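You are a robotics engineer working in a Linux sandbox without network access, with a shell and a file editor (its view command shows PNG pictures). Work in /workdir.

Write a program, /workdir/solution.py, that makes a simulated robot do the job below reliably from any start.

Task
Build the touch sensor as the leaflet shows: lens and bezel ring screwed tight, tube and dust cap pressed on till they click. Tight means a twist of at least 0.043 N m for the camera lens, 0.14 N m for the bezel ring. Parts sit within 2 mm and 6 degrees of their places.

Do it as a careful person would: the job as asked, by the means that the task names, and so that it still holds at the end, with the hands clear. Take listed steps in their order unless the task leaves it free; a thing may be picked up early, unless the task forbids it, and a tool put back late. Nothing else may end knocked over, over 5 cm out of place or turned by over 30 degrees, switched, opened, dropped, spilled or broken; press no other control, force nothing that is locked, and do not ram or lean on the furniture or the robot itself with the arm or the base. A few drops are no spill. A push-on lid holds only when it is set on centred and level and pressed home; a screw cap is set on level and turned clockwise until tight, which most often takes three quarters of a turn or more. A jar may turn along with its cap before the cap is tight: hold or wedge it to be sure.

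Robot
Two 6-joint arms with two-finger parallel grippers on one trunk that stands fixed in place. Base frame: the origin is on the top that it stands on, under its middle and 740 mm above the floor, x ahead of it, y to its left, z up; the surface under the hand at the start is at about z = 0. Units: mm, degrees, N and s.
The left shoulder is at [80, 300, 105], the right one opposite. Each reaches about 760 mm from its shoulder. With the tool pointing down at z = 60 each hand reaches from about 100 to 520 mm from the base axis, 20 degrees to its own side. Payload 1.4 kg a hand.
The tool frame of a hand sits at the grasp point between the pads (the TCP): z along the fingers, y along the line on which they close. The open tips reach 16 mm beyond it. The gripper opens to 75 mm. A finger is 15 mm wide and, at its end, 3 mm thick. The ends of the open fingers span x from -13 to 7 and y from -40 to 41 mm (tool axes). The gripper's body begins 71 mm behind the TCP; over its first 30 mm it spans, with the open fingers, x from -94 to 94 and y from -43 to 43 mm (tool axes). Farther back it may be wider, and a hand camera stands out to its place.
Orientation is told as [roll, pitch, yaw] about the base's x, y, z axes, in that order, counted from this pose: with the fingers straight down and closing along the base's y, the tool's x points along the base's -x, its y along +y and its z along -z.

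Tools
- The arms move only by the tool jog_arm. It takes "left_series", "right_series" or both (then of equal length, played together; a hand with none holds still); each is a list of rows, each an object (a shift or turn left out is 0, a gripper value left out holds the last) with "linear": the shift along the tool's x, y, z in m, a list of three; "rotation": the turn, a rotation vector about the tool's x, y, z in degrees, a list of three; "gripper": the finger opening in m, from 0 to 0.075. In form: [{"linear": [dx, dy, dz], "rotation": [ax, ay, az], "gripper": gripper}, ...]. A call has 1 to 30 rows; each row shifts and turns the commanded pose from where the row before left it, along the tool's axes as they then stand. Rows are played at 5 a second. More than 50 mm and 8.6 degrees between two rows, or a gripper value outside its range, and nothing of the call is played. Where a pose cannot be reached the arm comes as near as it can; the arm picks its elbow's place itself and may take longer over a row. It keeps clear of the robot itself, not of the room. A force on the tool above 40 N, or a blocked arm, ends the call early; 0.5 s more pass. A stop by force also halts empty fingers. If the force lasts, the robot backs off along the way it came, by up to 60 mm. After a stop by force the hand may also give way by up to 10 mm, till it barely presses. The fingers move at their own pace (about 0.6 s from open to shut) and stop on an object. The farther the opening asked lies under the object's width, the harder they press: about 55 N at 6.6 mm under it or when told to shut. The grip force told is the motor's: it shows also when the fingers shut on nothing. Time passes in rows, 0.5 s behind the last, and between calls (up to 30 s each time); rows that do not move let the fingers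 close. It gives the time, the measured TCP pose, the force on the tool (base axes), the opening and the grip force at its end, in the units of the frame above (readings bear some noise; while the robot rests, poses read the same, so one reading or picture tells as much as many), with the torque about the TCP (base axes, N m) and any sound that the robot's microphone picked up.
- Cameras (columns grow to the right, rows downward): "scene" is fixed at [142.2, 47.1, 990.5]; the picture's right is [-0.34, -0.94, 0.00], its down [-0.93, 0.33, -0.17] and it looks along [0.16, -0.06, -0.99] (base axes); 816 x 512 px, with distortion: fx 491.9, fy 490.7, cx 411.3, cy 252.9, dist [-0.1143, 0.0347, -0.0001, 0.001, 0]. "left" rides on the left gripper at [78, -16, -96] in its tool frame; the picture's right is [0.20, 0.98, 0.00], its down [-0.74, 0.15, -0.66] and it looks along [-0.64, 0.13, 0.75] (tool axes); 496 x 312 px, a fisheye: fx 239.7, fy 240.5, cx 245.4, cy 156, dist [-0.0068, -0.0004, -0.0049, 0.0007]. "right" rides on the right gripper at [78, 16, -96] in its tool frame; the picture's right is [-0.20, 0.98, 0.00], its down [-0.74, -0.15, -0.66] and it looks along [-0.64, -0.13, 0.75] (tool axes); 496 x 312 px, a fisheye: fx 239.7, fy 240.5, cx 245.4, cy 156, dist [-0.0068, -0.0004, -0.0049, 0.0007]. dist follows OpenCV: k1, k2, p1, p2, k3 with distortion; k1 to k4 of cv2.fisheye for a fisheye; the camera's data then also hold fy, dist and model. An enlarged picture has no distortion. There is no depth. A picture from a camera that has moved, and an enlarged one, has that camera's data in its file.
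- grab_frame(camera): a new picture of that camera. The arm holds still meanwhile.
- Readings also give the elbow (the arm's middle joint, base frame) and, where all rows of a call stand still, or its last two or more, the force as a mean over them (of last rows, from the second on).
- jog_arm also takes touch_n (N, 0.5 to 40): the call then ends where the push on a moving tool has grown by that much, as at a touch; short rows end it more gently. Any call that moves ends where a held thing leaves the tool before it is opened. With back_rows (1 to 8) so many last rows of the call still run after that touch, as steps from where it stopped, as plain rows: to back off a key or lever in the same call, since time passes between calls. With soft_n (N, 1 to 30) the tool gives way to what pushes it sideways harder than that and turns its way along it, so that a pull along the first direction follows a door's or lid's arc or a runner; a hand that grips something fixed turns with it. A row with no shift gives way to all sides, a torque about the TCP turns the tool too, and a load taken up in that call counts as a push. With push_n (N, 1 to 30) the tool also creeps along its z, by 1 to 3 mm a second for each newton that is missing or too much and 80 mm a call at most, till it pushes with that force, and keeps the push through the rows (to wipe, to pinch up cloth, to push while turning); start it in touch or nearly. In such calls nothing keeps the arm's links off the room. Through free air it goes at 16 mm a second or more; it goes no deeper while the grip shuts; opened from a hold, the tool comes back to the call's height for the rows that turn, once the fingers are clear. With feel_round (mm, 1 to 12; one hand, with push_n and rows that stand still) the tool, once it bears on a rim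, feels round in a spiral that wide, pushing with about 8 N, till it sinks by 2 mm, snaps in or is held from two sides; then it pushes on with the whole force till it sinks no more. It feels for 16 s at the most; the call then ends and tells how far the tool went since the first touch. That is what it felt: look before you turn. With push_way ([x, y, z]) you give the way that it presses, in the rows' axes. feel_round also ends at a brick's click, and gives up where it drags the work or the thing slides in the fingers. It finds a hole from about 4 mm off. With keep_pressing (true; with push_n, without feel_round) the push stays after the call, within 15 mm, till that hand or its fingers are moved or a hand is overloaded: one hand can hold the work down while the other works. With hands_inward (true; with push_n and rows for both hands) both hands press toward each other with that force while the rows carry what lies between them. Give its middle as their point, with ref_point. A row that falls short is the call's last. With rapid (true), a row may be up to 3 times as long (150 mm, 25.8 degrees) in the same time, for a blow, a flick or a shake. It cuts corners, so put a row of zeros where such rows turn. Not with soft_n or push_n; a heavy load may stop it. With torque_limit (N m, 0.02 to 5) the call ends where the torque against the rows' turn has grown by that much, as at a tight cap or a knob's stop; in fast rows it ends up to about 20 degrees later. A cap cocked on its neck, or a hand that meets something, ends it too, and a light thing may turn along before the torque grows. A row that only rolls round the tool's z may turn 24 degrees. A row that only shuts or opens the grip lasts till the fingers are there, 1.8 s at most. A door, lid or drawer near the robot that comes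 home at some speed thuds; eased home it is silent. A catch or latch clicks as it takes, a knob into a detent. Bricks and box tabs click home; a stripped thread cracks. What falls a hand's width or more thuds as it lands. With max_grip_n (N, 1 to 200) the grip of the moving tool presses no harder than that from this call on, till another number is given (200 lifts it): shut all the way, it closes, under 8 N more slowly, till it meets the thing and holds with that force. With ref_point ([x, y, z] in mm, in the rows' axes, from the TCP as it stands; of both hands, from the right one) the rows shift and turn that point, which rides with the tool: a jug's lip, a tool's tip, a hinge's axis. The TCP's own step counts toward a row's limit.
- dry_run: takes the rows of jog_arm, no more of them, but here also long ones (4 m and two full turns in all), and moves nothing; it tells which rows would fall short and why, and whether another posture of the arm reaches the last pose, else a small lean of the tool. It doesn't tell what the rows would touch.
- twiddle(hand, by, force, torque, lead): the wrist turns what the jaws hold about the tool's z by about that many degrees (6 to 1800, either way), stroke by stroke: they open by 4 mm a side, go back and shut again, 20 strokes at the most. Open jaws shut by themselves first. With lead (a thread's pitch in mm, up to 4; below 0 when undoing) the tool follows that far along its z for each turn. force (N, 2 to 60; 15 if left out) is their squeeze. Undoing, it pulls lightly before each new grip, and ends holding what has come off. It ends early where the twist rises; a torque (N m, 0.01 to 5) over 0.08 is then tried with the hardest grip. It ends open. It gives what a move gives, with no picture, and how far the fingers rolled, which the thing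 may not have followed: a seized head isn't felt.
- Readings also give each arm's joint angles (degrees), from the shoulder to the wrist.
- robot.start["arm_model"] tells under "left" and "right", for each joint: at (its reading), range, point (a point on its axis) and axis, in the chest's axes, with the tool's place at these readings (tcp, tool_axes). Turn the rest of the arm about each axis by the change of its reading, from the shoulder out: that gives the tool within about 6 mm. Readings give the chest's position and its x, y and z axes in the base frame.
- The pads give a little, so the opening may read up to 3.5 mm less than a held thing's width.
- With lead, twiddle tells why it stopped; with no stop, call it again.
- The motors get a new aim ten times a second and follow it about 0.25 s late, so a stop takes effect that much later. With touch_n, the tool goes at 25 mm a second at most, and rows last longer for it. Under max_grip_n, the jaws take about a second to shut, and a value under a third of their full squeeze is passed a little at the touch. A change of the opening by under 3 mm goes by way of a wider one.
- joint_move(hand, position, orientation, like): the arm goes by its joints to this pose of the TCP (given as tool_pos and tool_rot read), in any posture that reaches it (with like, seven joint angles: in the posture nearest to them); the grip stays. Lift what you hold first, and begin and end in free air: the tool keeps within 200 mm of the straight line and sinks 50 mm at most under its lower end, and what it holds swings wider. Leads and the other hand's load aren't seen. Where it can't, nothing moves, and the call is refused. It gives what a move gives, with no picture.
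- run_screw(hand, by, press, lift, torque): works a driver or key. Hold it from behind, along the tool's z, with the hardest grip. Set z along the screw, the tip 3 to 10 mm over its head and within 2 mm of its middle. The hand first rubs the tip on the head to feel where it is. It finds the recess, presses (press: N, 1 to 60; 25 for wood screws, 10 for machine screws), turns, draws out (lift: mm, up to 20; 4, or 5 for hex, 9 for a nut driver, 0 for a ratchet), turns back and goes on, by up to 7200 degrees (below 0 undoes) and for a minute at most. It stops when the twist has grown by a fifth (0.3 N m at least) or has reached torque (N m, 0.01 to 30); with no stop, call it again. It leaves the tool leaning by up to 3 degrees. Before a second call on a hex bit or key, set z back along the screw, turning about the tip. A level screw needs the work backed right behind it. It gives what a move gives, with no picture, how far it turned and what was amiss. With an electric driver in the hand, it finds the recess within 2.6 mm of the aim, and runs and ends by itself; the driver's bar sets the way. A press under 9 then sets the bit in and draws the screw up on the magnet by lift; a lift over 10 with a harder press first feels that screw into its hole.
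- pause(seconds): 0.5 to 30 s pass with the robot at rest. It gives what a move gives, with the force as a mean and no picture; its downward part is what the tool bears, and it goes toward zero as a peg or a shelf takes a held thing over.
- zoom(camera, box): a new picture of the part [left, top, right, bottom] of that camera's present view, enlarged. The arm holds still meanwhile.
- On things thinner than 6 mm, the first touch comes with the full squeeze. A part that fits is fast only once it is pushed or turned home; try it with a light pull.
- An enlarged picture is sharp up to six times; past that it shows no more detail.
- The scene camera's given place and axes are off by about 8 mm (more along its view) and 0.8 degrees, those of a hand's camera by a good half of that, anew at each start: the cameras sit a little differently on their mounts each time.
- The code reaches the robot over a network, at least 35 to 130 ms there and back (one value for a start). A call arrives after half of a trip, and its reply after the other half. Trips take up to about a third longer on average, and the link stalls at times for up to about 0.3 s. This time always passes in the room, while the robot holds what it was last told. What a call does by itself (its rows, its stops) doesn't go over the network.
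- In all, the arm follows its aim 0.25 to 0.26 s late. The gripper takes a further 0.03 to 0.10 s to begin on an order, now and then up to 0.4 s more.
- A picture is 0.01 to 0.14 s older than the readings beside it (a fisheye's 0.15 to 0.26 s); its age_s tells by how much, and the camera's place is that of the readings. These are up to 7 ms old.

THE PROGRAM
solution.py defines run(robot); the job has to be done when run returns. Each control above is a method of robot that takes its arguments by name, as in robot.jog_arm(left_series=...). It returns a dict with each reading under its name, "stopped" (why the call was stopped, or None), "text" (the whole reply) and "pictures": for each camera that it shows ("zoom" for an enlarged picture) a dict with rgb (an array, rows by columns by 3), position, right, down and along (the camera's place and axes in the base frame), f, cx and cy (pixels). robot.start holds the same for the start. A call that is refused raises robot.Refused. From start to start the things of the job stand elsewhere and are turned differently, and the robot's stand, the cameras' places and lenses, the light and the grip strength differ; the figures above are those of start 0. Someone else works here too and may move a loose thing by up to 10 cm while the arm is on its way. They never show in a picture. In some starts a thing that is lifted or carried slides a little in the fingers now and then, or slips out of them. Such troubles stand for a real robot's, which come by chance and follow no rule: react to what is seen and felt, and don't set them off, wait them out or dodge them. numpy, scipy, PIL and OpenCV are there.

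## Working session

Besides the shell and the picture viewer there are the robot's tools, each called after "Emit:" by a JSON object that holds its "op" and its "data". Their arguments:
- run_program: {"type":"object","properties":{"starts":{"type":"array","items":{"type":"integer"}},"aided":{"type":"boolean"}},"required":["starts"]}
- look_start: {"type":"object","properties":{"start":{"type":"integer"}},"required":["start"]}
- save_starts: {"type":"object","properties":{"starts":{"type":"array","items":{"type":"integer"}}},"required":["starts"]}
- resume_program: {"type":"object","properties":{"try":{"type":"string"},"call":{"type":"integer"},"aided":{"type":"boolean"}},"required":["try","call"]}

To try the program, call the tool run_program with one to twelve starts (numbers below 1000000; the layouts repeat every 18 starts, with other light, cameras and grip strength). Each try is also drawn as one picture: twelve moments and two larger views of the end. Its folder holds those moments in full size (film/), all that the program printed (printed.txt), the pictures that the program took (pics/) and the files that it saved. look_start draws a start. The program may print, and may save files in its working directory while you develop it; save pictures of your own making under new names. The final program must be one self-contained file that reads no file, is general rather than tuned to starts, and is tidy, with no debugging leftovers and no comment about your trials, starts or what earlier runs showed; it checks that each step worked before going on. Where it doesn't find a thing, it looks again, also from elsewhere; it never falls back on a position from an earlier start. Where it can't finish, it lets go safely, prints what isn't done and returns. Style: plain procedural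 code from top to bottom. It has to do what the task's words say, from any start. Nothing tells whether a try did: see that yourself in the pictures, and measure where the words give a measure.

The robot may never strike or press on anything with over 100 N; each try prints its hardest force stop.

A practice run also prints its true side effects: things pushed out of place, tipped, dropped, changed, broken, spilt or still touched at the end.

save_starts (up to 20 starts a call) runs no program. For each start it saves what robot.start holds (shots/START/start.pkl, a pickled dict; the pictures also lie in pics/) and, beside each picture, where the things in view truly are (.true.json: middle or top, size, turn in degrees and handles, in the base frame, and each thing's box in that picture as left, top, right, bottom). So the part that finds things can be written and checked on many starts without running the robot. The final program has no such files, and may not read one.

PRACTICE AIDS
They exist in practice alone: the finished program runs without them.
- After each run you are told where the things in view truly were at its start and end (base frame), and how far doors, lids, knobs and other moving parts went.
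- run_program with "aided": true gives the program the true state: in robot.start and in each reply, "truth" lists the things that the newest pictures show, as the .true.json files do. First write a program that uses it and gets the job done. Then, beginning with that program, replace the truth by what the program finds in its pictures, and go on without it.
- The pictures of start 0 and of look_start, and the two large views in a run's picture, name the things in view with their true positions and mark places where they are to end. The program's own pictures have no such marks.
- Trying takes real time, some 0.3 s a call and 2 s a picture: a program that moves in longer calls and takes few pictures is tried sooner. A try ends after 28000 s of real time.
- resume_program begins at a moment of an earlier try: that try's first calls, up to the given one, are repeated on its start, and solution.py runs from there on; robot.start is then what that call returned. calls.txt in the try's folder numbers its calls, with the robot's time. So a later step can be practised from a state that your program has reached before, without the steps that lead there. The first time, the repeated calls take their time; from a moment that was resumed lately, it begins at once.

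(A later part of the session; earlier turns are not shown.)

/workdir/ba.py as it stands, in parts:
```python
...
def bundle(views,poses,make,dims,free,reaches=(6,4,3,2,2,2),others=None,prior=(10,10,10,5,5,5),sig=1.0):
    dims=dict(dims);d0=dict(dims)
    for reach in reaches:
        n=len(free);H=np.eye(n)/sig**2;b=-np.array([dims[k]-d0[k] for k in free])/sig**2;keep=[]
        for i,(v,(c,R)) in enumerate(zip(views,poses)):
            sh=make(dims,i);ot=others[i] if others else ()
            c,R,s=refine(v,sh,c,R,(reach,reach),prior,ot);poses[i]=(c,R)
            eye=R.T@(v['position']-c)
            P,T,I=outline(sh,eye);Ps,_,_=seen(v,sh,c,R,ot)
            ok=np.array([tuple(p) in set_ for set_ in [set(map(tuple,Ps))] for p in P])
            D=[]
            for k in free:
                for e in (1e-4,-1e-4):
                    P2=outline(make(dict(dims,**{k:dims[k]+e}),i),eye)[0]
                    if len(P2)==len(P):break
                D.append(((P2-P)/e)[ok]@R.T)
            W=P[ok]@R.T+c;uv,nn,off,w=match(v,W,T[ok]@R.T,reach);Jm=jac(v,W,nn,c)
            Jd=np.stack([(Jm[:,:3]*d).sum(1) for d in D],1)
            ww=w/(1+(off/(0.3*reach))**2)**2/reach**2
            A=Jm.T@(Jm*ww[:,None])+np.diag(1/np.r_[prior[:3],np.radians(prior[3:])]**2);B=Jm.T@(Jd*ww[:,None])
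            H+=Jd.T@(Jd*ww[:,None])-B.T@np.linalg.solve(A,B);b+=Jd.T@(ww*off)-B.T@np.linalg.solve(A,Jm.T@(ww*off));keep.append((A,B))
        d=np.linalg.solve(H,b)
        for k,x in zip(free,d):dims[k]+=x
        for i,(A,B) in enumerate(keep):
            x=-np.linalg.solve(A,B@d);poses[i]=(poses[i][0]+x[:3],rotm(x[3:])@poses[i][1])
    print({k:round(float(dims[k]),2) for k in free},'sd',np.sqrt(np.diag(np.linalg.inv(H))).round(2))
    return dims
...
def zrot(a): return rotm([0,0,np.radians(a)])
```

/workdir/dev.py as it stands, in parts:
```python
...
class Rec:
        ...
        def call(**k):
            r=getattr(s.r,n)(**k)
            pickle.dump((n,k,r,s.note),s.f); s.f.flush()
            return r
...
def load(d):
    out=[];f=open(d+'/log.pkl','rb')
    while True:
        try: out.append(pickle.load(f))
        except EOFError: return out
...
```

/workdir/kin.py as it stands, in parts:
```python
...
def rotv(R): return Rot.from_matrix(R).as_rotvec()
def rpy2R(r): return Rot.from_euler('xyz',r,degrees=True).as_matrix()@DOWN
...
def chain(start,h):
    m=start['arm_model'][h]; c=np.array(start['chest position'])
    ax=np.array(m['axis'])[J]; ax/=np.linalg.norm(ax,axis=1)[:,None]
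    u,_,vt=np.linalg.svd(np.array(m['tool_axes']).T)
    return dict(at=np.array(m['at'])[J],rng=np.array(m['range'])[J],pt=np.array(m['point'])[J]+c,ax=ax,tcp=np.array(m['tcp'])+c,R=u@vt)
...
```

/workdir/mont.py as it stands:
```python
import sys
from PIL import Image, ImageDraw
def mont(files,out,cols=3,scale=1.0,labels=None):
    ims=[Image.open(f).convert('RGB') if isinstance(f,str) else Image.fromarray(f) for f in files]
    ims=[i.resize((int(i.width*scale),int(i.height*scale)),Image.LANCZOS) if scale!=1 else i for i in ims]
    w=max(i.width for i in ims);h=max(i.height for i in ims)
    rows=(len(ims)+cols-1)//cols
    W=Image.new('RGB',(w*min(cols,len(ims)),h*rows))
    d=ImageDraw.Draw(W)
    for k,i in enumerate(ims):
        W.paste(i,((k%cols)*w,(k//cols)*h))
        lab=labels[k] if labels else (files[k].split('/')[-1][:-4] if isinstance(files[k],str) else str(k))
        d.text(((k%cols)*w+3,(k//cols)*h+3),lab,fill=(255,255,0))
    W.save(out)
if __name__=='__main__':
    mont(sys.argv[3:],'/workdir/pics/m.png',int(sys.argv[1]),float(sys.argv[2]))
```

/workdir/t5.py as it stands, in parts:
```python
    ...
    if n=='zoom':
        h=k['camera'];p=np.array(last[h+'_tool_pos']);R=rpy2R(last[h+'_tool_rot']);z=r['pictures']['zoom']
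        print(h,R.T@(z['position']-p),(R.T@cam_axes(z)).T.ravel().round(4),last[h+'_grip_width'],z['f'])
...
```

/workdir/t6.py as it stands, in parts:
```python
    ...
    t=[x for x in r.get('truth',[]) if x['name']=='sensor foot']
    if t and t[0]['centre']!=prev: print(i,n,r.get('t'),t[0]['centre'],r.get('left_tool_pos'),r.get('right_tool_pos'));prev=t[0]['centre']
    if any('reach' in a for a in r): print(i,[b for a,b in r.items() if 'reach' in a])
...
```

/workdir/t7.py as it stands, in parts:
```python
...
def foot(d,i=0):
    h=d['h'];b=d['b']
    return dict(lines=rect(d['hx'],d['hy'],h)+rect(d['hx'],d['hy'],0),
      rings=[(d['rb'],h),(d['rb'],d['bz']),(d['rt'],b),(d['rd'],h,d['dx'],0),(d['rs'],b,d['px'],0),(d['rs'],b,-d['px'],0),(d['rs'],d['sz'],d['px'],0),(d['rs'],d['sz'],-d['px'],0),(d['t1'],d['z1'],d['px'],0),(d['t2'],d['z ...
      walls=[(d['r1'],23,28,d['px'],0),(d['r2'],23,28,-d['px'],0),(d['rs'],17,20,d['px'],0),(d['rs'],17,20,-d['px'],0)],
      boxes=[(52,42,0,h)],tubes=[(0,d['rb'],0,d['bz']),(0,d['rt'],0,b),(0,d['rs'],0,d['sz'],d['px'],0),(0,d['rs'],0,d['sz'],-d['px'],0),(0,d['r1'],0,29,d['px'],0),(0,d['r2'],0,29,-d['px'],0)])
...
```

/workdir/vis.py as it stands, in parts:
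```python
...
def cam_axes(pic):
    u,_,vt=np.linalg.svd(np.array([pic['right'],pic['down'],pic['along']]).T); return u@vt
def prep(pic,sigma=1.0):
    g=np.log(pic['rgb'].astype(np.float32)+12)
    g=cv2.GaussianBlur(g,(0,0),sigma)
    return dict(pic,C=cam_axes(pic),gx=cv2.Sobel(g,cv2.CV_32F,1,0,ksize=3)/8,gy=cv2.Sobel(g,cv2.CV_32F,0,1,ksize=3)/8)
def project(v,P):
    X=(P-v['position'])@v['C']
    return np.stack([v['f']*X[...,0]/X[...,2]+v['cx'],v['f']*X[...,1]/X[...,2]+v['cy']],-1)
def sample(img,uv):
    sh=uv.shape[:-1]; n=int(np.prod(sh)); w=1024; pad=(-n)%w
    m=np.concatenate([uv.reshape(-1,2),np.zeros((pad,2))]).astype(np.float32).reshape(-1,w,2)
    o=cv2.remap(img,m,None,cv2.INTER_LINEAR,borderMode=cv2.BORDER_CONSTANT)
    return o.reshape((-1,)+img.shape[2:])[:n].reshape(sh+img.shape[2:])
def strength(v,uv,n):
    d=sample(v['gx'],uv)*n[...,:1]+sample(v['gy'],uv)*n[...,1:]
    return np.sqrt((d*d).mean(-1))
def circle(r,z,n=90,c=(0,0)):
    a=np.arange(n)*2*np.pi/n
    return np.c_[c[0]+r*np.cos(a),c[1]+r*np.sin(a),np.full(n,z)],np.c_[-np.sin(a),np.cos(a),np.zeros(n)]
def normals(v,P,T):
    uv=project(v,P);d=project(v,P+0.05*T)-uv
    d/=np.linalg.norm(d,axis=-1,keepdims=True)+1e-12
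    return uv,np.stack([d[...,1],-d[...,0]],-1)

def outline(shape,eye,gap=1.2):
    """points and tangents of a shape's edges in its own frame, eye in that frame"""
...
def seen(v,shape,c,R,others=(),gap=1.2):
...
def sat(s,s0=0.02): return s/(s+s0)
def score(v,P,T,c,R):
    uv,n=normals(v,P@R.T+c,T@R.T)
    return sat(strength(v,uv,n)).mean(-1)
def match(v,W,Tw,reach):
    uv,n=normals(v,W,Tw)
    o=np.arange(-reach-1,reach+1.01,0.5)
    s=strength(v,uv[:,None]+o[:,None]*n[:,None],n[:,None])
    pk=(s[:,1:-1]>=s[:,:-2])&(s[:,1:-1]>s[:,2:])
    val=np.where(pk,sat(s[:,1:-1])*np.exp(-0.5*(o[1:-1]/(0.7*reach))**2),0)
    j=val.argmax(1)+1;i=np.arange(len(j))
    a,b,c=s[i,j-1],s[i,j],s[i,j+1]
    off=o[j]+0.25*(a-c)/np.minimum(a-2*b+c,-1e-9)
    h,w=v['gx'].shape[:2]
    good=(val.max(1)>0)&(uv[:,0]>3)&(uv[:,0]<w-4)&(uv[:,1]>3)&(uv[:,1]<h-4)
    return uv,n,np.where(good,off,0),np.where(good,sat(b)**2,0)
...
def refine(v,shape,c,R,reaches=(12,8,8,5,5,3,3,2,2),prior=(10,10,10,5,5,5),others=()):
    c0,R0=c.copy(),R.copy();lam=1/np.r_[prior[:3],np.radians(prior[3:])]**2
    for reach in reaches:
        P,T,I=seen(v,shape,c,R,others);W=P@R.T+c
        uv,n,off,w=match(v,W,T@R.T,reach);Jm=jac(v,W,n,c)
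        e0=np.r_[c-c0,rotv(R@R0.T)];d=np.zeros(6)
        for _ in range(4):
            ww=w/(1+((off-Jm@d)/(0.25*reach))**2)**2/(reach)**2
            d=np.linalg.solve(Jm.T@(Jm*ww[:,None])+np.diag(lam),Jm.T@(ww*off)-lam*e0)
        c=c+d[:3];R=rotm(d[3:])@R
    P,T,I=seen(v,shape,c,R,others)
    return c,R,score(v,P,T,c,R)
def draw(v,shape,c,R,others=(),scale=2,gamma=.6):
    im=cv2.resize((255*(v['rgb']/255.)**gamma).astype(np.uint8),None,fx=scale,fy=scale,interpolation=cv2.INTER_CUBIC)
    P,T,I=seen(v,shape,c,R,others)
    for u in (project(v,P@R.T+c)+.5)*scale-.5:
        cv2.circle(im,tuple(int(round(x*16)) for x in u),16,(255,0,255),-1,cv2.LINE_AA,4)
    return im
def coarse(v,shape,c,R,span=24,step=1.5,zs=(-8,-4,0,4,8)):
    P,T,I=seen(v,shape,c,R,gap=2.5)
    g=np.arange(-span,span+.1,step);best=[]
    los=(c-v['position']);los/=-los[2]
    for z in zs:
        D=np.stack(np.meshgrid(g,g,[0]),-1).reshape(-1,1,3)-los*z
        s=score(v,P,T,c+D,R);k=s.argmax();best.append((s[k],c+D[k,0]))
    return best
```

View /workdir/pics/m.png

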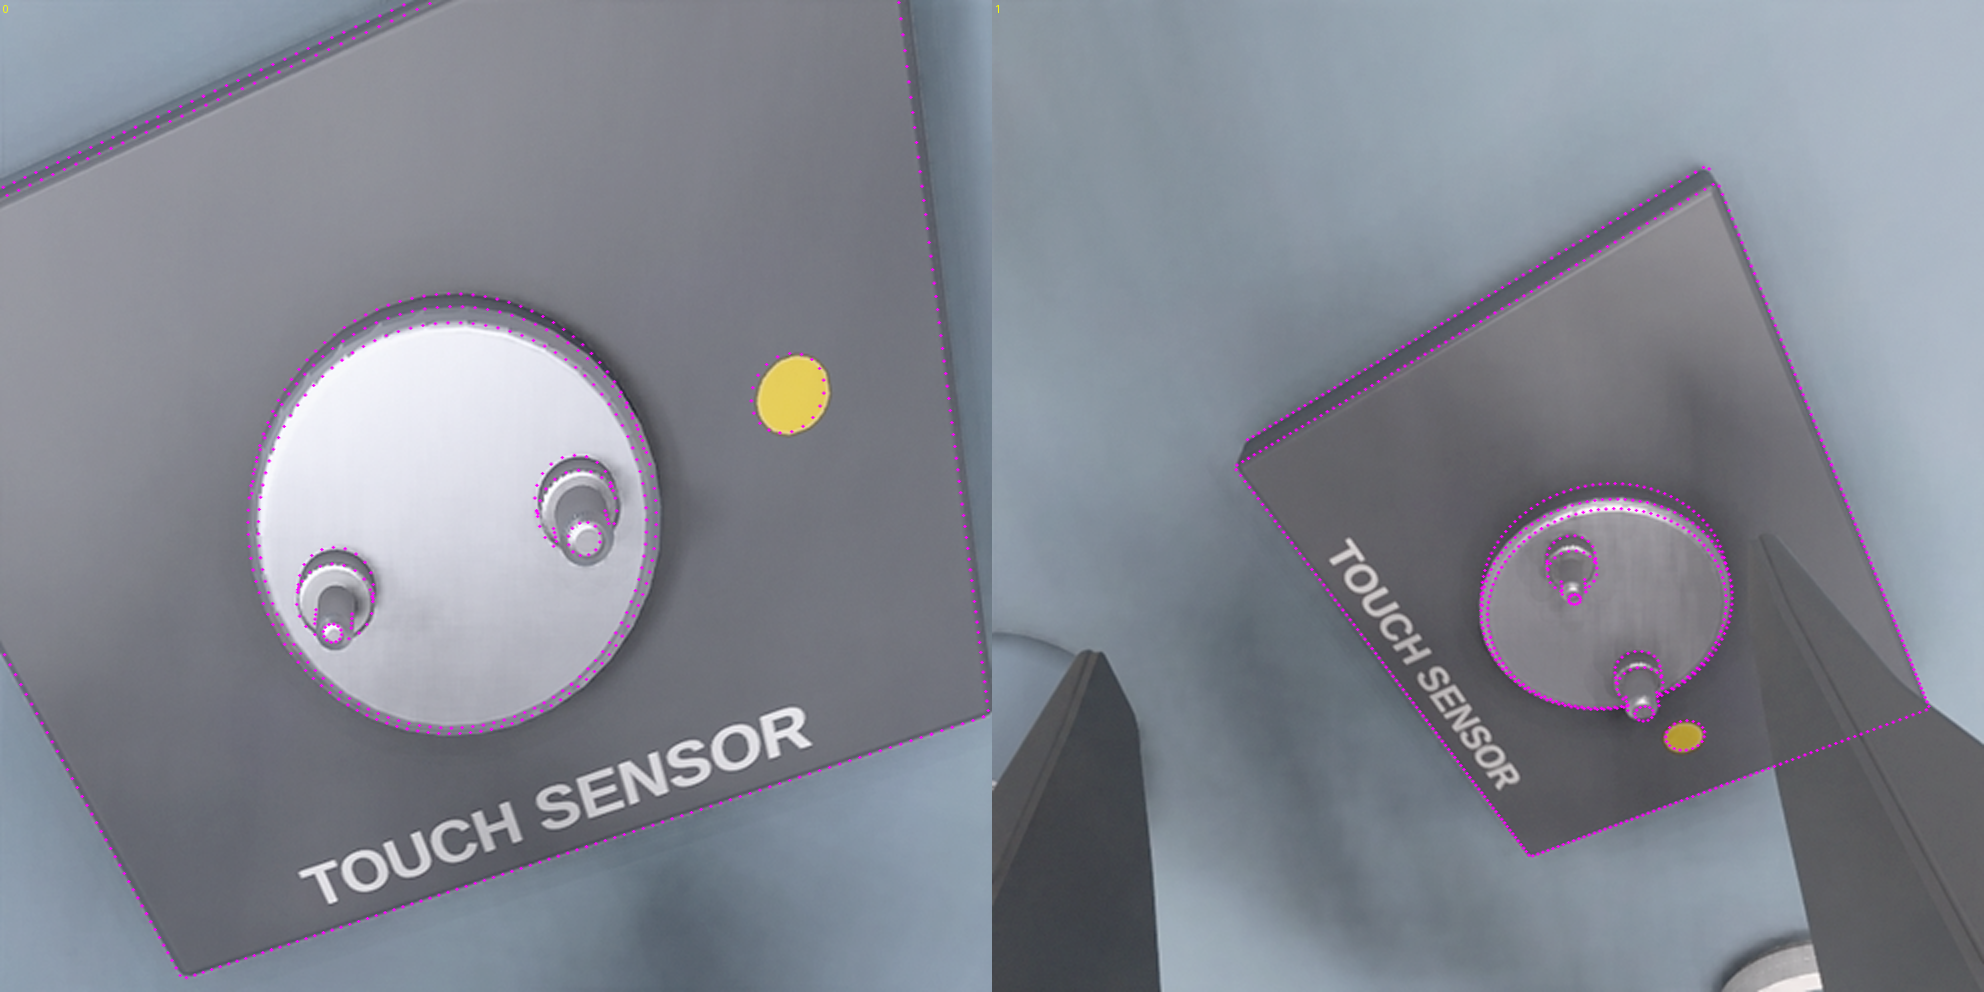

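```bash
cd /workdir; python3 - <<'E'
s=open('vis.py').read()
s=s.replace("""    return dict(pic,C=cam_axes(pic),gx=cv2.Sobel(g,cv2.CV_32F,1,0,ksize=3)/8,gy=cv2.Sobel(g,cv2.CV_32F,0,1,ksize=3)/8)""",
"""    gx,gy=cv2.Sobel(g,cv2.CV_32F,1,0,ksize=3)*(sigma/8),cv2.Sobel(g,cv2.CV_32F,0,1,ksize=3)*(sigma/8)
    return dict(pic,C=cam_axes(pic),G=np.dstack([(gx*gx).mean(2),(2*gx*gy).mean(2),(gy*gy).mean(2)]))""")
s=s.replace("""    d=sample(v['gx'],uv)*n[...,:1]+sample(v['gy'],uv)*n[...,1:]
    return np.sqrt((d*d).mean(-1))""","""    G=sample(v['G'],uv)
    return np.sqrt(np.maximum(0,G[...,0]*n[...,0]**2+G[...,1]*(n[...,0]*n[...,1])+G[...,2]*n[...,1]**2))""")
s=s.replace("v['gx'].shape","v['G'].shape").replace("o=np.arange(-reach-1,reach+1.01,0.5)","o=np.arange(-reach-1,reach+1.01,1.0)").replace("off=o[j]+0.25*","off=o[j]+0.5*")
s=s.replace("""    for reach in reaches:
        P,T,I=seen(v,shape,c,R,others);W=P@R.T+c""","""    for k,reach in enumerate(reaches):
        if k%4==0: P,T,I=seen(v,shape,c,R,others)
        W=P@R.T+c""").replace("""    P,T,I=seen(v,shape,c,R,others)
    return c,R,score""","""    return c,R,score""")
s=s.replace("""        s=score(v,P,T,c+D,R);k""","""        n=normals(v,P@R.T+c,T@R.T)[1]
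        s=sat(strength(v,project(v,P@R.T+c+D),n)).mean(-1);k""").replace("step=1.5","step=2")
open('vis.py','w').write(s)
E
cat > t8.py <<'E'
from t7 import *
D,_=pickle.load(open('foot.pkl','rb'))
out={};views=[];poses=[]
for s in (6,9,16,0):
    L=load(f'runs/006_start{s}');prev={}
    for i,(n,k,r,note) in enumerate(L):
        if n!='zoom':
            last=r;continue
        h=k['camera'];cnt=prev.setdefault(h+'n',0);prev[h+'n']+=1
        if cnt<3: continue
        t=[x for x in r['truth'] if x['name']=='sensor foot']
        if not t or (s==0 and t[0]['yaw']!=-7): continue
        t=t[0];c=np.array(t['centre']);c[2]=0
        v=prep(r['pictures']['zoom']);vb=prep(r['pictures']['zoom'],3)
        res=[]
        c0,R0=prev.get(h,(c,zrot(t['yaw'])))
        res.append(refine(v,foot(D),c0,R0))
        if h not in prev or cnt>=27:
          for dyaw in (-3,0,3):
            R=zrot(dyaw)@R0
            for sc,cc in sorted(coarse(vb,foot(D),c0,R,span=22,zs=(-8,0,8)),key=lambda x:-x[0])[:2]: res.append(refine(v,foot(D),cc,R))
        cc,R,sc=max(res,key=lambda x:x[2]);prev[h]=(cc,R)
        out[s,h,cnt]=dict(v=r['pictures']['zoom'],c=cc,R=R,c0=c,R0=zrot(t['yaw']),last=last,cmd=note[1],sc=sc,m=chain(L[0][2],h))
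        if cnt>=27 or cnt==3: views.append(v);poses.append((cc,R))
D=bundle(views,poses,foot,D,[k for k in D if k not in('hx',)],reaches=(5,4,3,3,2,2))
for k,o in out.items():
    o['c'],o['R'],o['sc']=refine(prep(o['v']),foot(D),o['c'],o['R'],(4,3,2,2))
    if k[2]>=27: print(k,o['c']-o['c0'],np.degrees(rotv(o['R']@o['R0'].T)),round(o['sc'],2))
pickle.dump((D,out),open('foot2.pkl','wb'))
E
time python3 t8.py
```

```text
{'h': 10.24, 'b': 16.7, 'hy': 41.89, 'rb': 21.28, 'bz': 15.32, 'rt': 20.21, 'rd': 3.68, 'dx': 36.56, 'rs': 4.06, 'px': 13.11, 'sz': 21.09, 't1': 1.62, 'z1': 28.94, 't2': 0.93, 'z2': 29.28, 'r1': 2.63, 'r2': 1.89} sd [0.07 0.08 0.02 0.02 0.08 0.02 0.05 0.07 0.02 0.03 0.1  0.06 0.13 0.07 0.18 0.06 0.06]
(6, 'left', 27) [-4.2  -1.78  7.52] [-2.16 -0.43  2.34] 0.83
(6, 'left', 28) [-3.85 -1.28  5.69] [-1.99  0.42  2.7 ] 0.82
(6, 'left', 29) [-2.95 -2.39  8.5 ] [-0.82  1.13  2.92] 0.84
(6, 'left', 30) [-0.69 -2.98  8.  ] [-1.63  0.83  2.88] 0.83
(6, 'left', 31) [-5.99 -1.67  9.34] [-0.21  1.07  2.16] 0.8
(6, 'left', 32) [-3.64 -3.81  7.99] [-1.27  1.15  2.52] 0.53
(6, 'right', 27) [-3.49  8.33  1.  ] [ 3.18 -0.86  1.56] 0.82
(6, 'right', 28) [-2.22 12.1  -1.58] [ 2.76 -0.5   2.35] 0.85
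(6, 'right', 29) [-7.96 22.27 -1.22] [ 2.69 -0.65  2.02] 0.8
(6, 'right', 30) [-12.83  22.67   0.29] [ 2.27 -0.35  2.56] 0.81
(6, 'right', 31) [-1.84 16.68 -1.79] [ 2.48 -0.21  1.5 ] 0.79
(6, 'right', 32) [-0.77 20.14  7.88] [ 3.03 -1.21  1.61] 0.6
(9, 'left', 27) [-8.22  1.99 -8.16] [-0.86  2.02  0.06] 0.86
(9, 'left', 28) [-5.8   2.02 -6.73] [-0.89  1.26  0.53] 0.83
(9, 'left', 29) [-2.05 -1.06 -1.59] [-1.27  3.1   0.54] 0.84
(9, 'left', 30) [-0.08  0.2  -1.84] [-2.16  2.7   0.58] 0.84
(9, 'left', 31) [-6.46 -1.13 -2.89] [-0.57  2.91 -0.04] 0.85
(9, 'left', 32) [-3.37 -4.08 -4.63] [-0.69  2.21 -0.61] 0.52
(9, 'right', 27) [-9.45 23.36 15.59] [5.58 0.07 0.69] 0.83
(9, 'right', 28) [-14.12  20.05  13.11] [4.2  1.02 1.25] 0.81
(9, 'right', 29) [-8.42 16.64 11.85] [ 2.96 -0.62  1.47] 0.83
(9, 'right', 30) [-5.99 20.8  12.32] [ 3.47 -1.56  1.45] 0.76
(9, 'right', 31) [-10.51  15.33  11.16] [2.97 0.66 0.76] 0.77
(9, 'right', 32) [-10.08  16.49  17.03] [ 3.71 -0.67  1.28] 0.55
(16, 'left', 27) [ -3.52 -18.03   5.24] [-3.3  -1.87  1.14] 0.78
(16, 'left', 28) [ -0.12 -13.64   4.3 ] [-2.91 -1.26  2.88] 0.81
(16, 'left', 29) [ 0.45 -6.92  4.08] [-2.67 -1.67  2.98] 0.82
(16, 'left', 30) [-1.53 -6.33  5.1 ] [-2.88 -1.98  3.08] 0.79
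(16, 'left', 31) [ -0.31 -11.38   3.24] [-1.98 -1.73  2.44] 0.78
(16, 'left', 32) [  4.1  -13.45  11.79] [-4.23 -1.43  2.49] 0.57
(16, 'right', 27) [-5.51 10.12  8.43] [ 3.03  1.23 -2.76] 0.8
(16, 'right', 28) [-7.92  7.48  6.22] [ 1.78  0.97 -1.79] 0.81
(16, 'right', 29) [-2.59  7.12  6.7 ] [ 1.44 -1.06 -2.07] 0.79
(16, 'right', 30) [0.52 9.87 9.26] [ 0.33 -1.7  -2.15] 0.78
(16, 'right', 31) [-3.49  4.25  5.52] [ 1.23  0.46 -2.37] 0.76
(16, 'right', 32) [-1.84  6.23  9.71] [ 2.06  0.44 -2.03] 0.55
real	2m21.781s
user	2m9.392s
sys	0m8.419s
```

```bash
cd /workdir; cat > t9.py <<'E'
from t7 import *
import matplotlib; matplotlib.use('Agg'); import matplotlib.pyplot as plt
D,out=pickle.load(open('foot2.pkl','rb'))
fig,ax=plt.subplots(4,6,figsize=(20,12))
for row,(s,h) in enumerate(((9,'left'),(16,'right'))):
    L=load(f'runs/006_start{s}');m=chain(L[0][2],h)
    seq=[(ik(m,*note[1])[0],ik(m,np.array(r[h+'_tool_pos']),rpy2R(r[h+'_tool_rot']))[0]) for n,k,r,note in L if n=='jog_arm' and h+'_series' in k and 'gripper' not in k[h+'_series'][0]]
    qc=np.array([a for a,b in seq])[:43];qm=np.array([b for a,b in seq])[:43]
    for j in range(6):
        ax[2*row,j].plot(qc[:,j]-qc[0,j],'.-');ax[2*row,j].plot(qm[:,j]-qc[0,j],'.-');ax[2*row,j].grid()
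    Q=[];T=[]
    for cnt in range(3,27):
        o=out[s,h,cnt];v=o['v'];p=np.array(o['last'][h+'_tool_pos']);R=rpy2R(o['last'][h+'_tool_rot'])
        sg=1 if h=='left' else -1
        mt=np.array([77.8,-16*sg,-95.8]);o0=out[s,h,3];MC=rpy2R(o0['last'][h+'_tool_rot']).T@cam_axes(o0['v'])
        R=cam_axes(v)@MC.T;p=v['position']-R@mt
        E=o['R0']@o['R'].T
        qt=ik(m,o['c0']+E@(p-o['c']),E@R)[0];qr=ik(m,p,R)[0];Q.append(qr);T.append(qt)
    Q=np.array(Q);T=np.array(T);print(s,h,(T-Q).mean(0),(T-Q).std(0))
    for j in range(6):
        ax[2*row+1,j].plot(Q[:,j]-Q[:,j].mean(),'.-');ax[2*row+1,j].plot(T[:,j]-T[:,j].mean(),'.-');ax[2*row+1,j].grid()
plt.tight_layout();plt.savefig('pics/m.png',dpi=90)
E
python3 t9.py
```

```text
Traceback (most recent call last):
  File "/workdir/t9.py", line 2, in <module>
    import matplotlib; matplotlib.use('Agg'); import matplotlib.pyplot as plt
    ^^^^^^^^^^^^^^^^^
ModuleNotFoundError: No module named 'matplotlib'
```

View /workdir/pics/m.png

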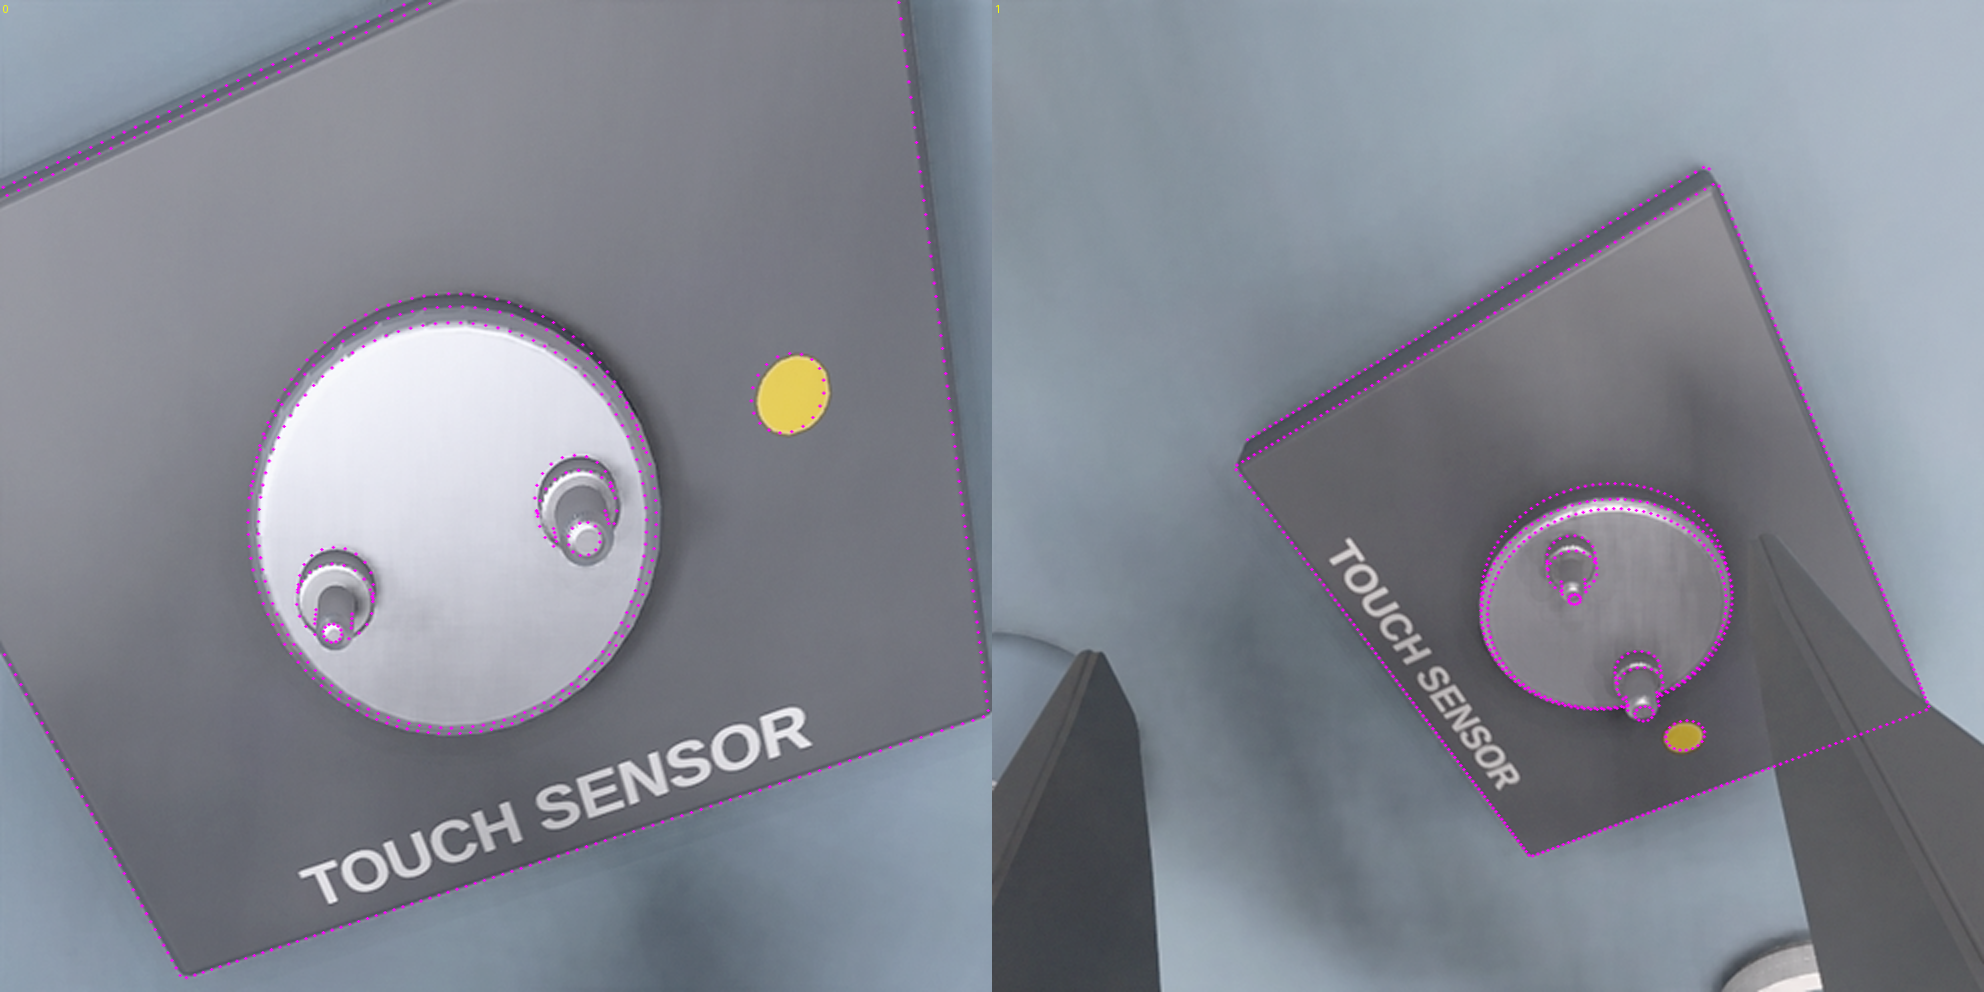

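```bash
cd /workdir; cat > plot.py <<'E'
import numpy as np, cv2
from mont import mont
def plot(series,w=300,h=220,title=''):
    im=np.full((h,w,3),255,np.uint8);lo=min(np.min(s) for s in series);hi=max(np.max(s) for s in series)+1e-9
    st=10**np.floor(np.log10(hi-lo));st=st/2 if (hi-lo)/st<3 else st
    Y=lambda y:int(h-10-(y-lo)/(hi-lo)*(h-30))
    for g in np.arange(np.ceil(lo/st)*st,hi,st):
        cv2.line(im,(30,Y(g)),(w,Y(g)),(220,220,220));cv2.putText(im,f'{g:.3g}',(0,Y(g)+3),0,.33,(0,0,0))
    for s,c in zip(series,((0,0,255),(255,0,0),(0,160,0),(200,0,200))):
        p=[(int(35+i*(w-40)/max(1,len(s)-1)),Y(y)) for i,y in enumerate(s)]
        cv2.polylines(im,[np.array(p)],False,c,1,cv2.LINE_AA)
        for q in p: cv2.circle(im,q,2,c,-1)
    cv2.putText(im,title,(60,12),0,.4,(0,0,0));return im
E
python3 - <<'E'
s=open('/workdir/t9.py').read()
s=s.replace("import matplotlib; matplotlib.use('Agg'); import matplotlib.pyplot as plt","from plot import *").replace("fig,ax=plt.subplots(4,6,figsize=(20,12))","ims=[]")
s=s.replace("ax[2*row,j].plot(qc[:,j]-qc[0,j],'.-');ax[2*row,j].plot(qm[:,j]-qc[0,j],'.-');ax[2*row,j].grid()","ims.append(plot([qc[:,j]-qc[0,j],qm[:,j]-qc[0,j]],title=f'cmd/read J{j+1}'))")
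s=s.replace("ax[2*row+1,j].plot(Q[:,j]-Q[:,j].mean(),'.-');ax[2*row+1,j].plot(T[:,j]-T[:,j].mean(),'.-');ax[2*row+1,j].grid()","ims.append(plot([Q[:,j]-Q[:,j].mean(),T[:,j]-T[:,j].mean()],title=f'read/true J{j+1}'))")
s=s.replace("plt.tight_layout();plt.savefig('pics/m.png',dpi=90)","mont(ims,'pics/m.png',6)")
open('/workdir/t9.py','w').write(s)
E
python3 t9.py
```

```text
9 left [ 0.6  -0.01 -1.24  0.79  2.03  0.42] [0.3  0.95 1.49 1.23 0.45 0.33]
16 right [-0.26  0.49  0.57 -0.28  0.95 -2.17] [0.21 0.18 0.26 0.22 0.34 0.35]
```

View /workdir/pics/m.png

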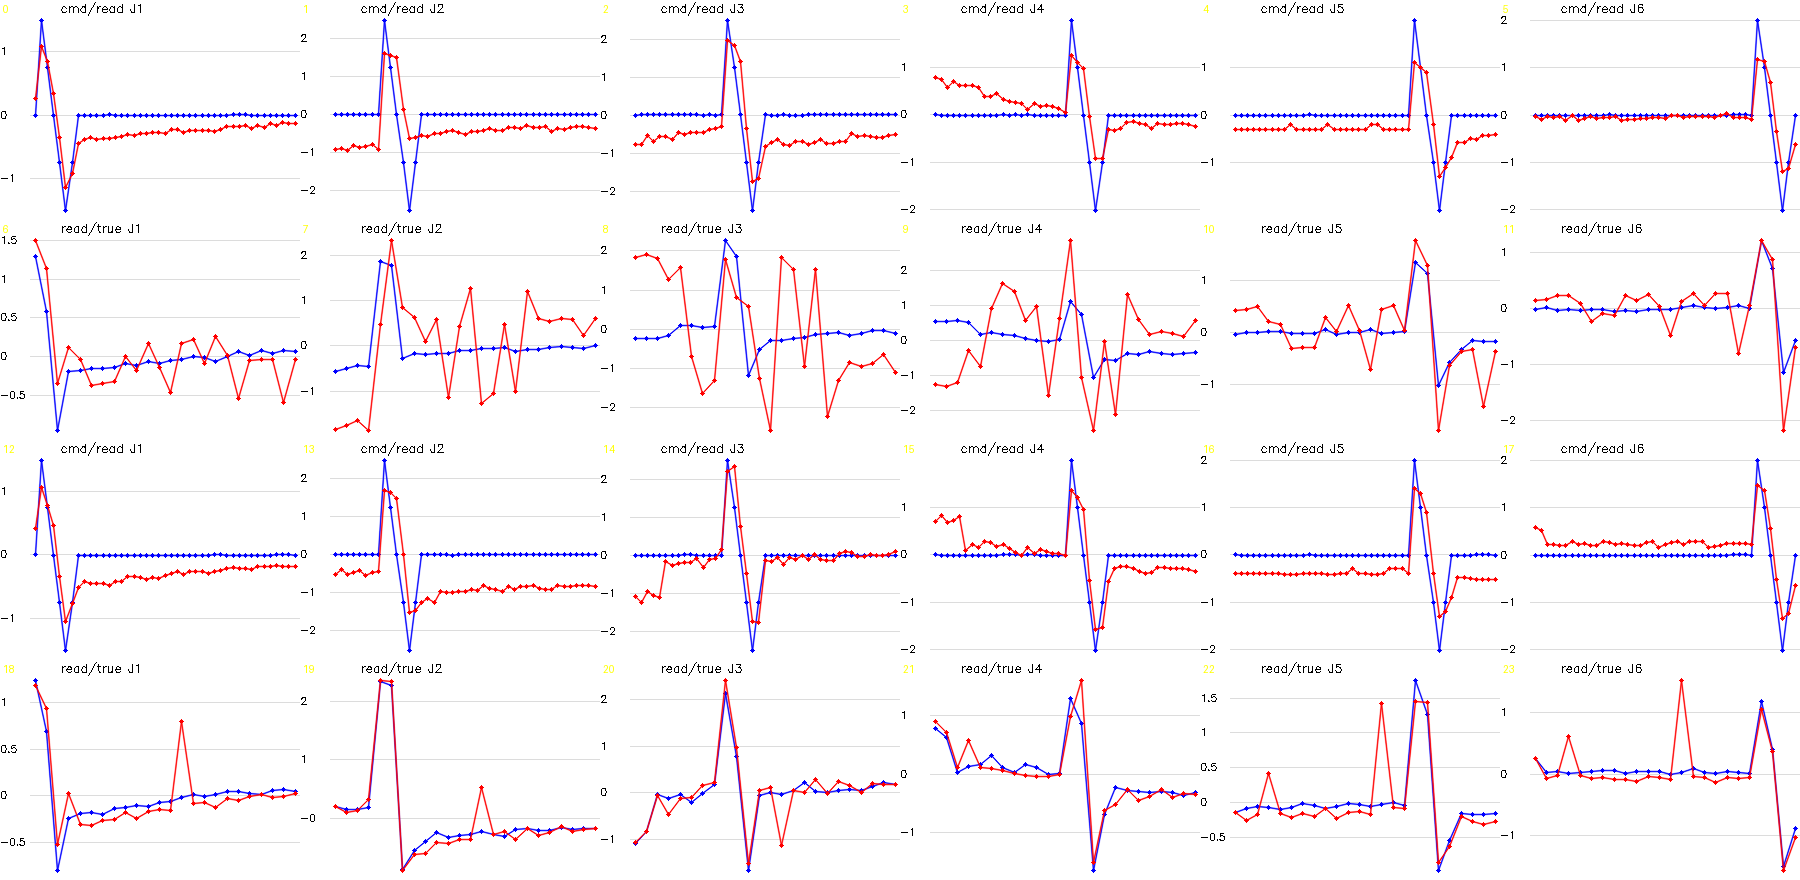

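```bash
cd /workdir
python3 - <<'E'
s=open('/workdir/vis.py').read()
s=s.replace("""    g=cv2.GaussianBlur(g,(0,0),sigma)
""","""    mean=g.mean(2,keepdims=True);g=mean+2*(g-mean)
    g=cv2.GaussianBlur(g,(0,0),sigma)
""").replace("val=np.where(pk,sat(s[:,1:-1])*","val=np.where(pk,np.sqrt(s[:,1:-1])*").replace("s0=0.02","s0=0.03")
open('/workdir/vis.py','w').write(s)
E
cat > t10.py <<'E'
from dev import *; from ba import *; from mont import mont
np.set_printoptions(precision=2,suppress=True,linewidth=170)
views=[];W=[];HS=[]
for d,cnt in (('005_start18',3),('006_start0',3),('006_start6',3),('006_start9',3),('006_start16',3)):
    L=load('runs/'+d);seenn={}
    for n,k,r,_ in L[1:]:
        if n=='zoom':
            h=k['camera'];seenn[h]=seenn.get(h,0)+1
            if seenn[h]>cnt: continue
            p=np.array(last[h+'_tool_pos']);R=rpy2R(last[h+'_tool_rot']);z=r['pictures']['zoom']
            sg=1 if h=='left' else -1
            C=np.array([[.2*sg,.98,0],[-.74,.15*sg,-.66],[-.64,.13*sg,.75]]).T
            HS.append((d,h,R.T@(z['position']-p),R.T@cam_axes(z)))
            views.append(prep(z));W.append(round(last[h+'_grip_width']))
        else: last=r
for h in ('left','right'):
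    pos=np.median([x[2] for x in HS if x[1]==h],0);C=Rot.from_matrix([x[3] for x in HS if x[1]==h]).mean().as_matrix();print(h,pos,C.T.round(4).tolist())
    for v,x in zip(views,HS):
        if x[1]==h: v['position']=pos;v['C']=C
def fing(d,i):
    w=W[i]/2;Ls=[]
    for s in (1,-1):
        f=lambda x,y,z:np.array([x,s*(w+y),z])
        A=f(d['ax'],0,d['az']);B=f(d['bx'],d['y0'],d['az']+d['bz']);T=f(d['ax'],d['ty'],d['az']-1.5);K=f(d['kx'],d['ky'],d['az']-27);K2=f(d['k2x'],d['k2y'],d['az']-32)
        Ls+=[(T,K),(K2,f(d['mx'],d['my'],d['az']-48)),(A,f(d['ax'],2.2,d['az']+d['tz']))]
        if s*views[i]['position'][1]<w-2: Ls+=[(A,A+.85*(B-A)),(f(d['cx'],d['y1'],d['az']-3),f(d['ex'],d['y2'],d['az']-28))]
        if s*views[i]['position'][1]>w-4: Ls+=[(f(d['nx'],0,d['az']-12),f(d['ox'],0,d['az']-35))]
    return dict(lines=Ls)
D=dict(ax=5,az=15.5,bx=-5.5,bz=0,y0=0,y1=0,y2=0,ty=3,kx=7.5,ky=6,k2x=8,k2y=7.5,mx=10,my=16,tz=0.3,cx=-8,ex=-30,nx=6.3,ox=8.5)
poses=[]
for i,v in enumerate(views):
    vb=prep(v,3);vb['position']=v['position'];vb['C']=v['C']
    P,T,I=outline(fing(D,i),v['position'],2);g=np.arange(-9,9.1,.75)
    G=np.stack(np.meshgrid(g,g,g),-1).reshape(-1,1,3);n=normals(v,P,T)[1]
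    s=sat(strength(vb,project(v,P+G),n)).mean(-1);poses.append(refine(v,fing(D,i),G[s.argmax(),0],np.eye(3),prior=(5,5,5,.2,.2,.2))[:2])
D=bundle(views,poses,fing,D,[k for k in D if k not in('ax','az')],reaches=(16,12,12,8,6,6,4,4,3,2,2),prior=(5,5,5,.2,.2,.2),sig=3)
for i in range(len(views)):
    c,R,s=refine(views[i],fing(D,i),poses[i][0],np.eye(3),(8,4,3,2,2),prior=(5,5,5,.3,.3,.3));poses[i]=(c,R);print(HS[i][:2],W[i],c,np.degrees(rotv(R)),round(s,2))
print(np.mean([p[0] for p in poses],0))
mont([draw(views[i],fing(D,i),*poses[i],scale=1) for i in (6,7,8,9,10,11,12,16)],'pics/m.png',4)
E
time python3 t10.py
```

```text
left [ 79.06 -15.83 -97.33] [[0.2028, 0.9792, 0.0009], [-0.7385, 0.1535, -0.6566], [-0.6431, 0.1325, 0.7543]]
right [ 78.27  16.6  -95.58] [[-0.203, 0.9792, 0.0008], [-0.7385, -0.1525, -0.6568], [-0.643, -0.1339, 0.7541]]
{'bx': -5.48, 'bz': 0.49, 'y0': 0.03, 'y1': -0.29, 'y2': 0.73, 'ty': 3.08, 'kx': 5.09, 'ky': 7.53, 'k2x': 5.31, 'k2y': 9.44, 'mx': 5.23, 'my': 16.18, 'tz': 0.55, 'cx': -8.75, 'ex': -31.42, 'nx': 5.69, 'ox': 7.72} sd [3.   0.68 0.18 0.13 0.12 0.11 0.21 0.13 0.23 0.21 0.3  0.26 0.4  0.65 0.59 1.11 2.69]
('005_start18', 'left') 75 [-3.94 -1.95  0.44] [-0.07 -0.02  0.05] 0.81
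('005_start18', 'left') 45 [-3.87 -1.99  0.46] [-0.14  0.    0.04] 0.8
('005_start18', 'left') 20 [-3.47 -2.08 -0.1 ] [-0.18 -0.02  0.01] 0.76
('005_start18', 'right') 75 [ 0.8  -1.18  3.61] [ 0.11  0.04 -0.05] 0.86
('005_start18', 'right') 45 [ 0.87 -1.01  3.35] [ 0.08  0.04 -0.01] 0.79
('005_start18', 'right') 20 [ 1.69 -0.69  1.93] [ 0.06  0.03 -0.  ] 0.7
('006_start0', 'left') 75 [ 3.67  0.95 -4.88] [-0.01 -0.    0.03] 0.78
('006_start0', 'left') 50 [ 3.7   0.98 -4.8 ] [ 0.   -0.01  0.03] 0.71
('006_start0', 'left') 25 [ 3.94  0.95 -5.12] [-0.01 -0.01  0.01] 0.61
('006_start0', 'right') 75 [ 3.04 -0.57  0.22] [-0.05  0.02  0.02] 0.82
('006_start0', 'right') 50 [ 3.24 -0.29 -0.37] [-0.09  0.02  0.06] 0.77
('006_start0', 'right') 25 [ 3.86  0.08 -1.7 ] [-0.02  0.01  0.01] 0.68
('006_start6', 'left') 75 [ 2.47 -0.2  -4.16] [ 0.09  0.01 -0.05] 0.81
('006_start6', 'left') 50 [ 2.63 -0.3  -4.67] [ 0.09  0.02 -0.05] 0.79
('006_start6', 'left') 25 [ 3.05 -0.44 -5.4 ] [ 0.12 -0.   -0.04] 0.72
('006_start6', 'right') 75 [-3.4  -2.89  3.78] [ 0.11 -0.07 -0.03] 0.86
('006_start6', 'right') 50 [-3.39 -2.81  3.75] [ 0.12 -0.07 -0.01] 0.81
('006_start6', 'right') 25 [-3.15 -2.66  3.37] [ 0.13 -0.08 -0.  ] 0.73
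('006_start9', 'left') 75 [ 0.8  -2.46  3.13] [ 0.03  0.06 -0.  ] 0.82
('006_start9', 'left') 50 [ 0.82 -2.47  3.03] [-0.01  0.06  0.  ] 0.76
('006_start9', 'left') 25 [ 1.19 -2.53  2.26] [ 0.03  0.04 -0.02] 0.74
('006_start9', 'right') 75 [ 6.22  1.25 -6.21] [-0.04  0.04  0.02] 0.8
('006_start9', 'right') 50 [ 6.26  1.28 -6.24] [-0.04  0.03  0.02] 0.75
('006_start9', 'right') 25 [ 6.46  1.37 -6.47] [-0.01  0.03 -0.  ] 0.63
('006_start16', 'left') 75 [ 1.16  5.79 -1.25] [-0.04 -0.06  0.04] 0.81
('006_start16', 'left') 50 [ 1.2   5.8  -1.28] [-0.08 -0.08  0.06] 0.79
('006_start16', 'left') 25 [ 1.45  5.76 -1.53] [-0.12 -0.07  0.  ] 0.69
('006_start16', 'right') 75 [ 4.79 -1.91 -2.94] [ 0.05  0.03 -0.04] 0.79
('006_start16', 'right') 50 [ 4.84 -1.83 -2.94] [ 0.06  0.02 -0.03] 0.73
('006_start16', 'right') 25 [ 5.18 -1.63 -3.56] [ 0.09 -0.01 -0.04] 0.67
[ 1.74 -0.26 -1.14]
real	0m23.982s
user	0m21.100s
sys	0m1.795s
```

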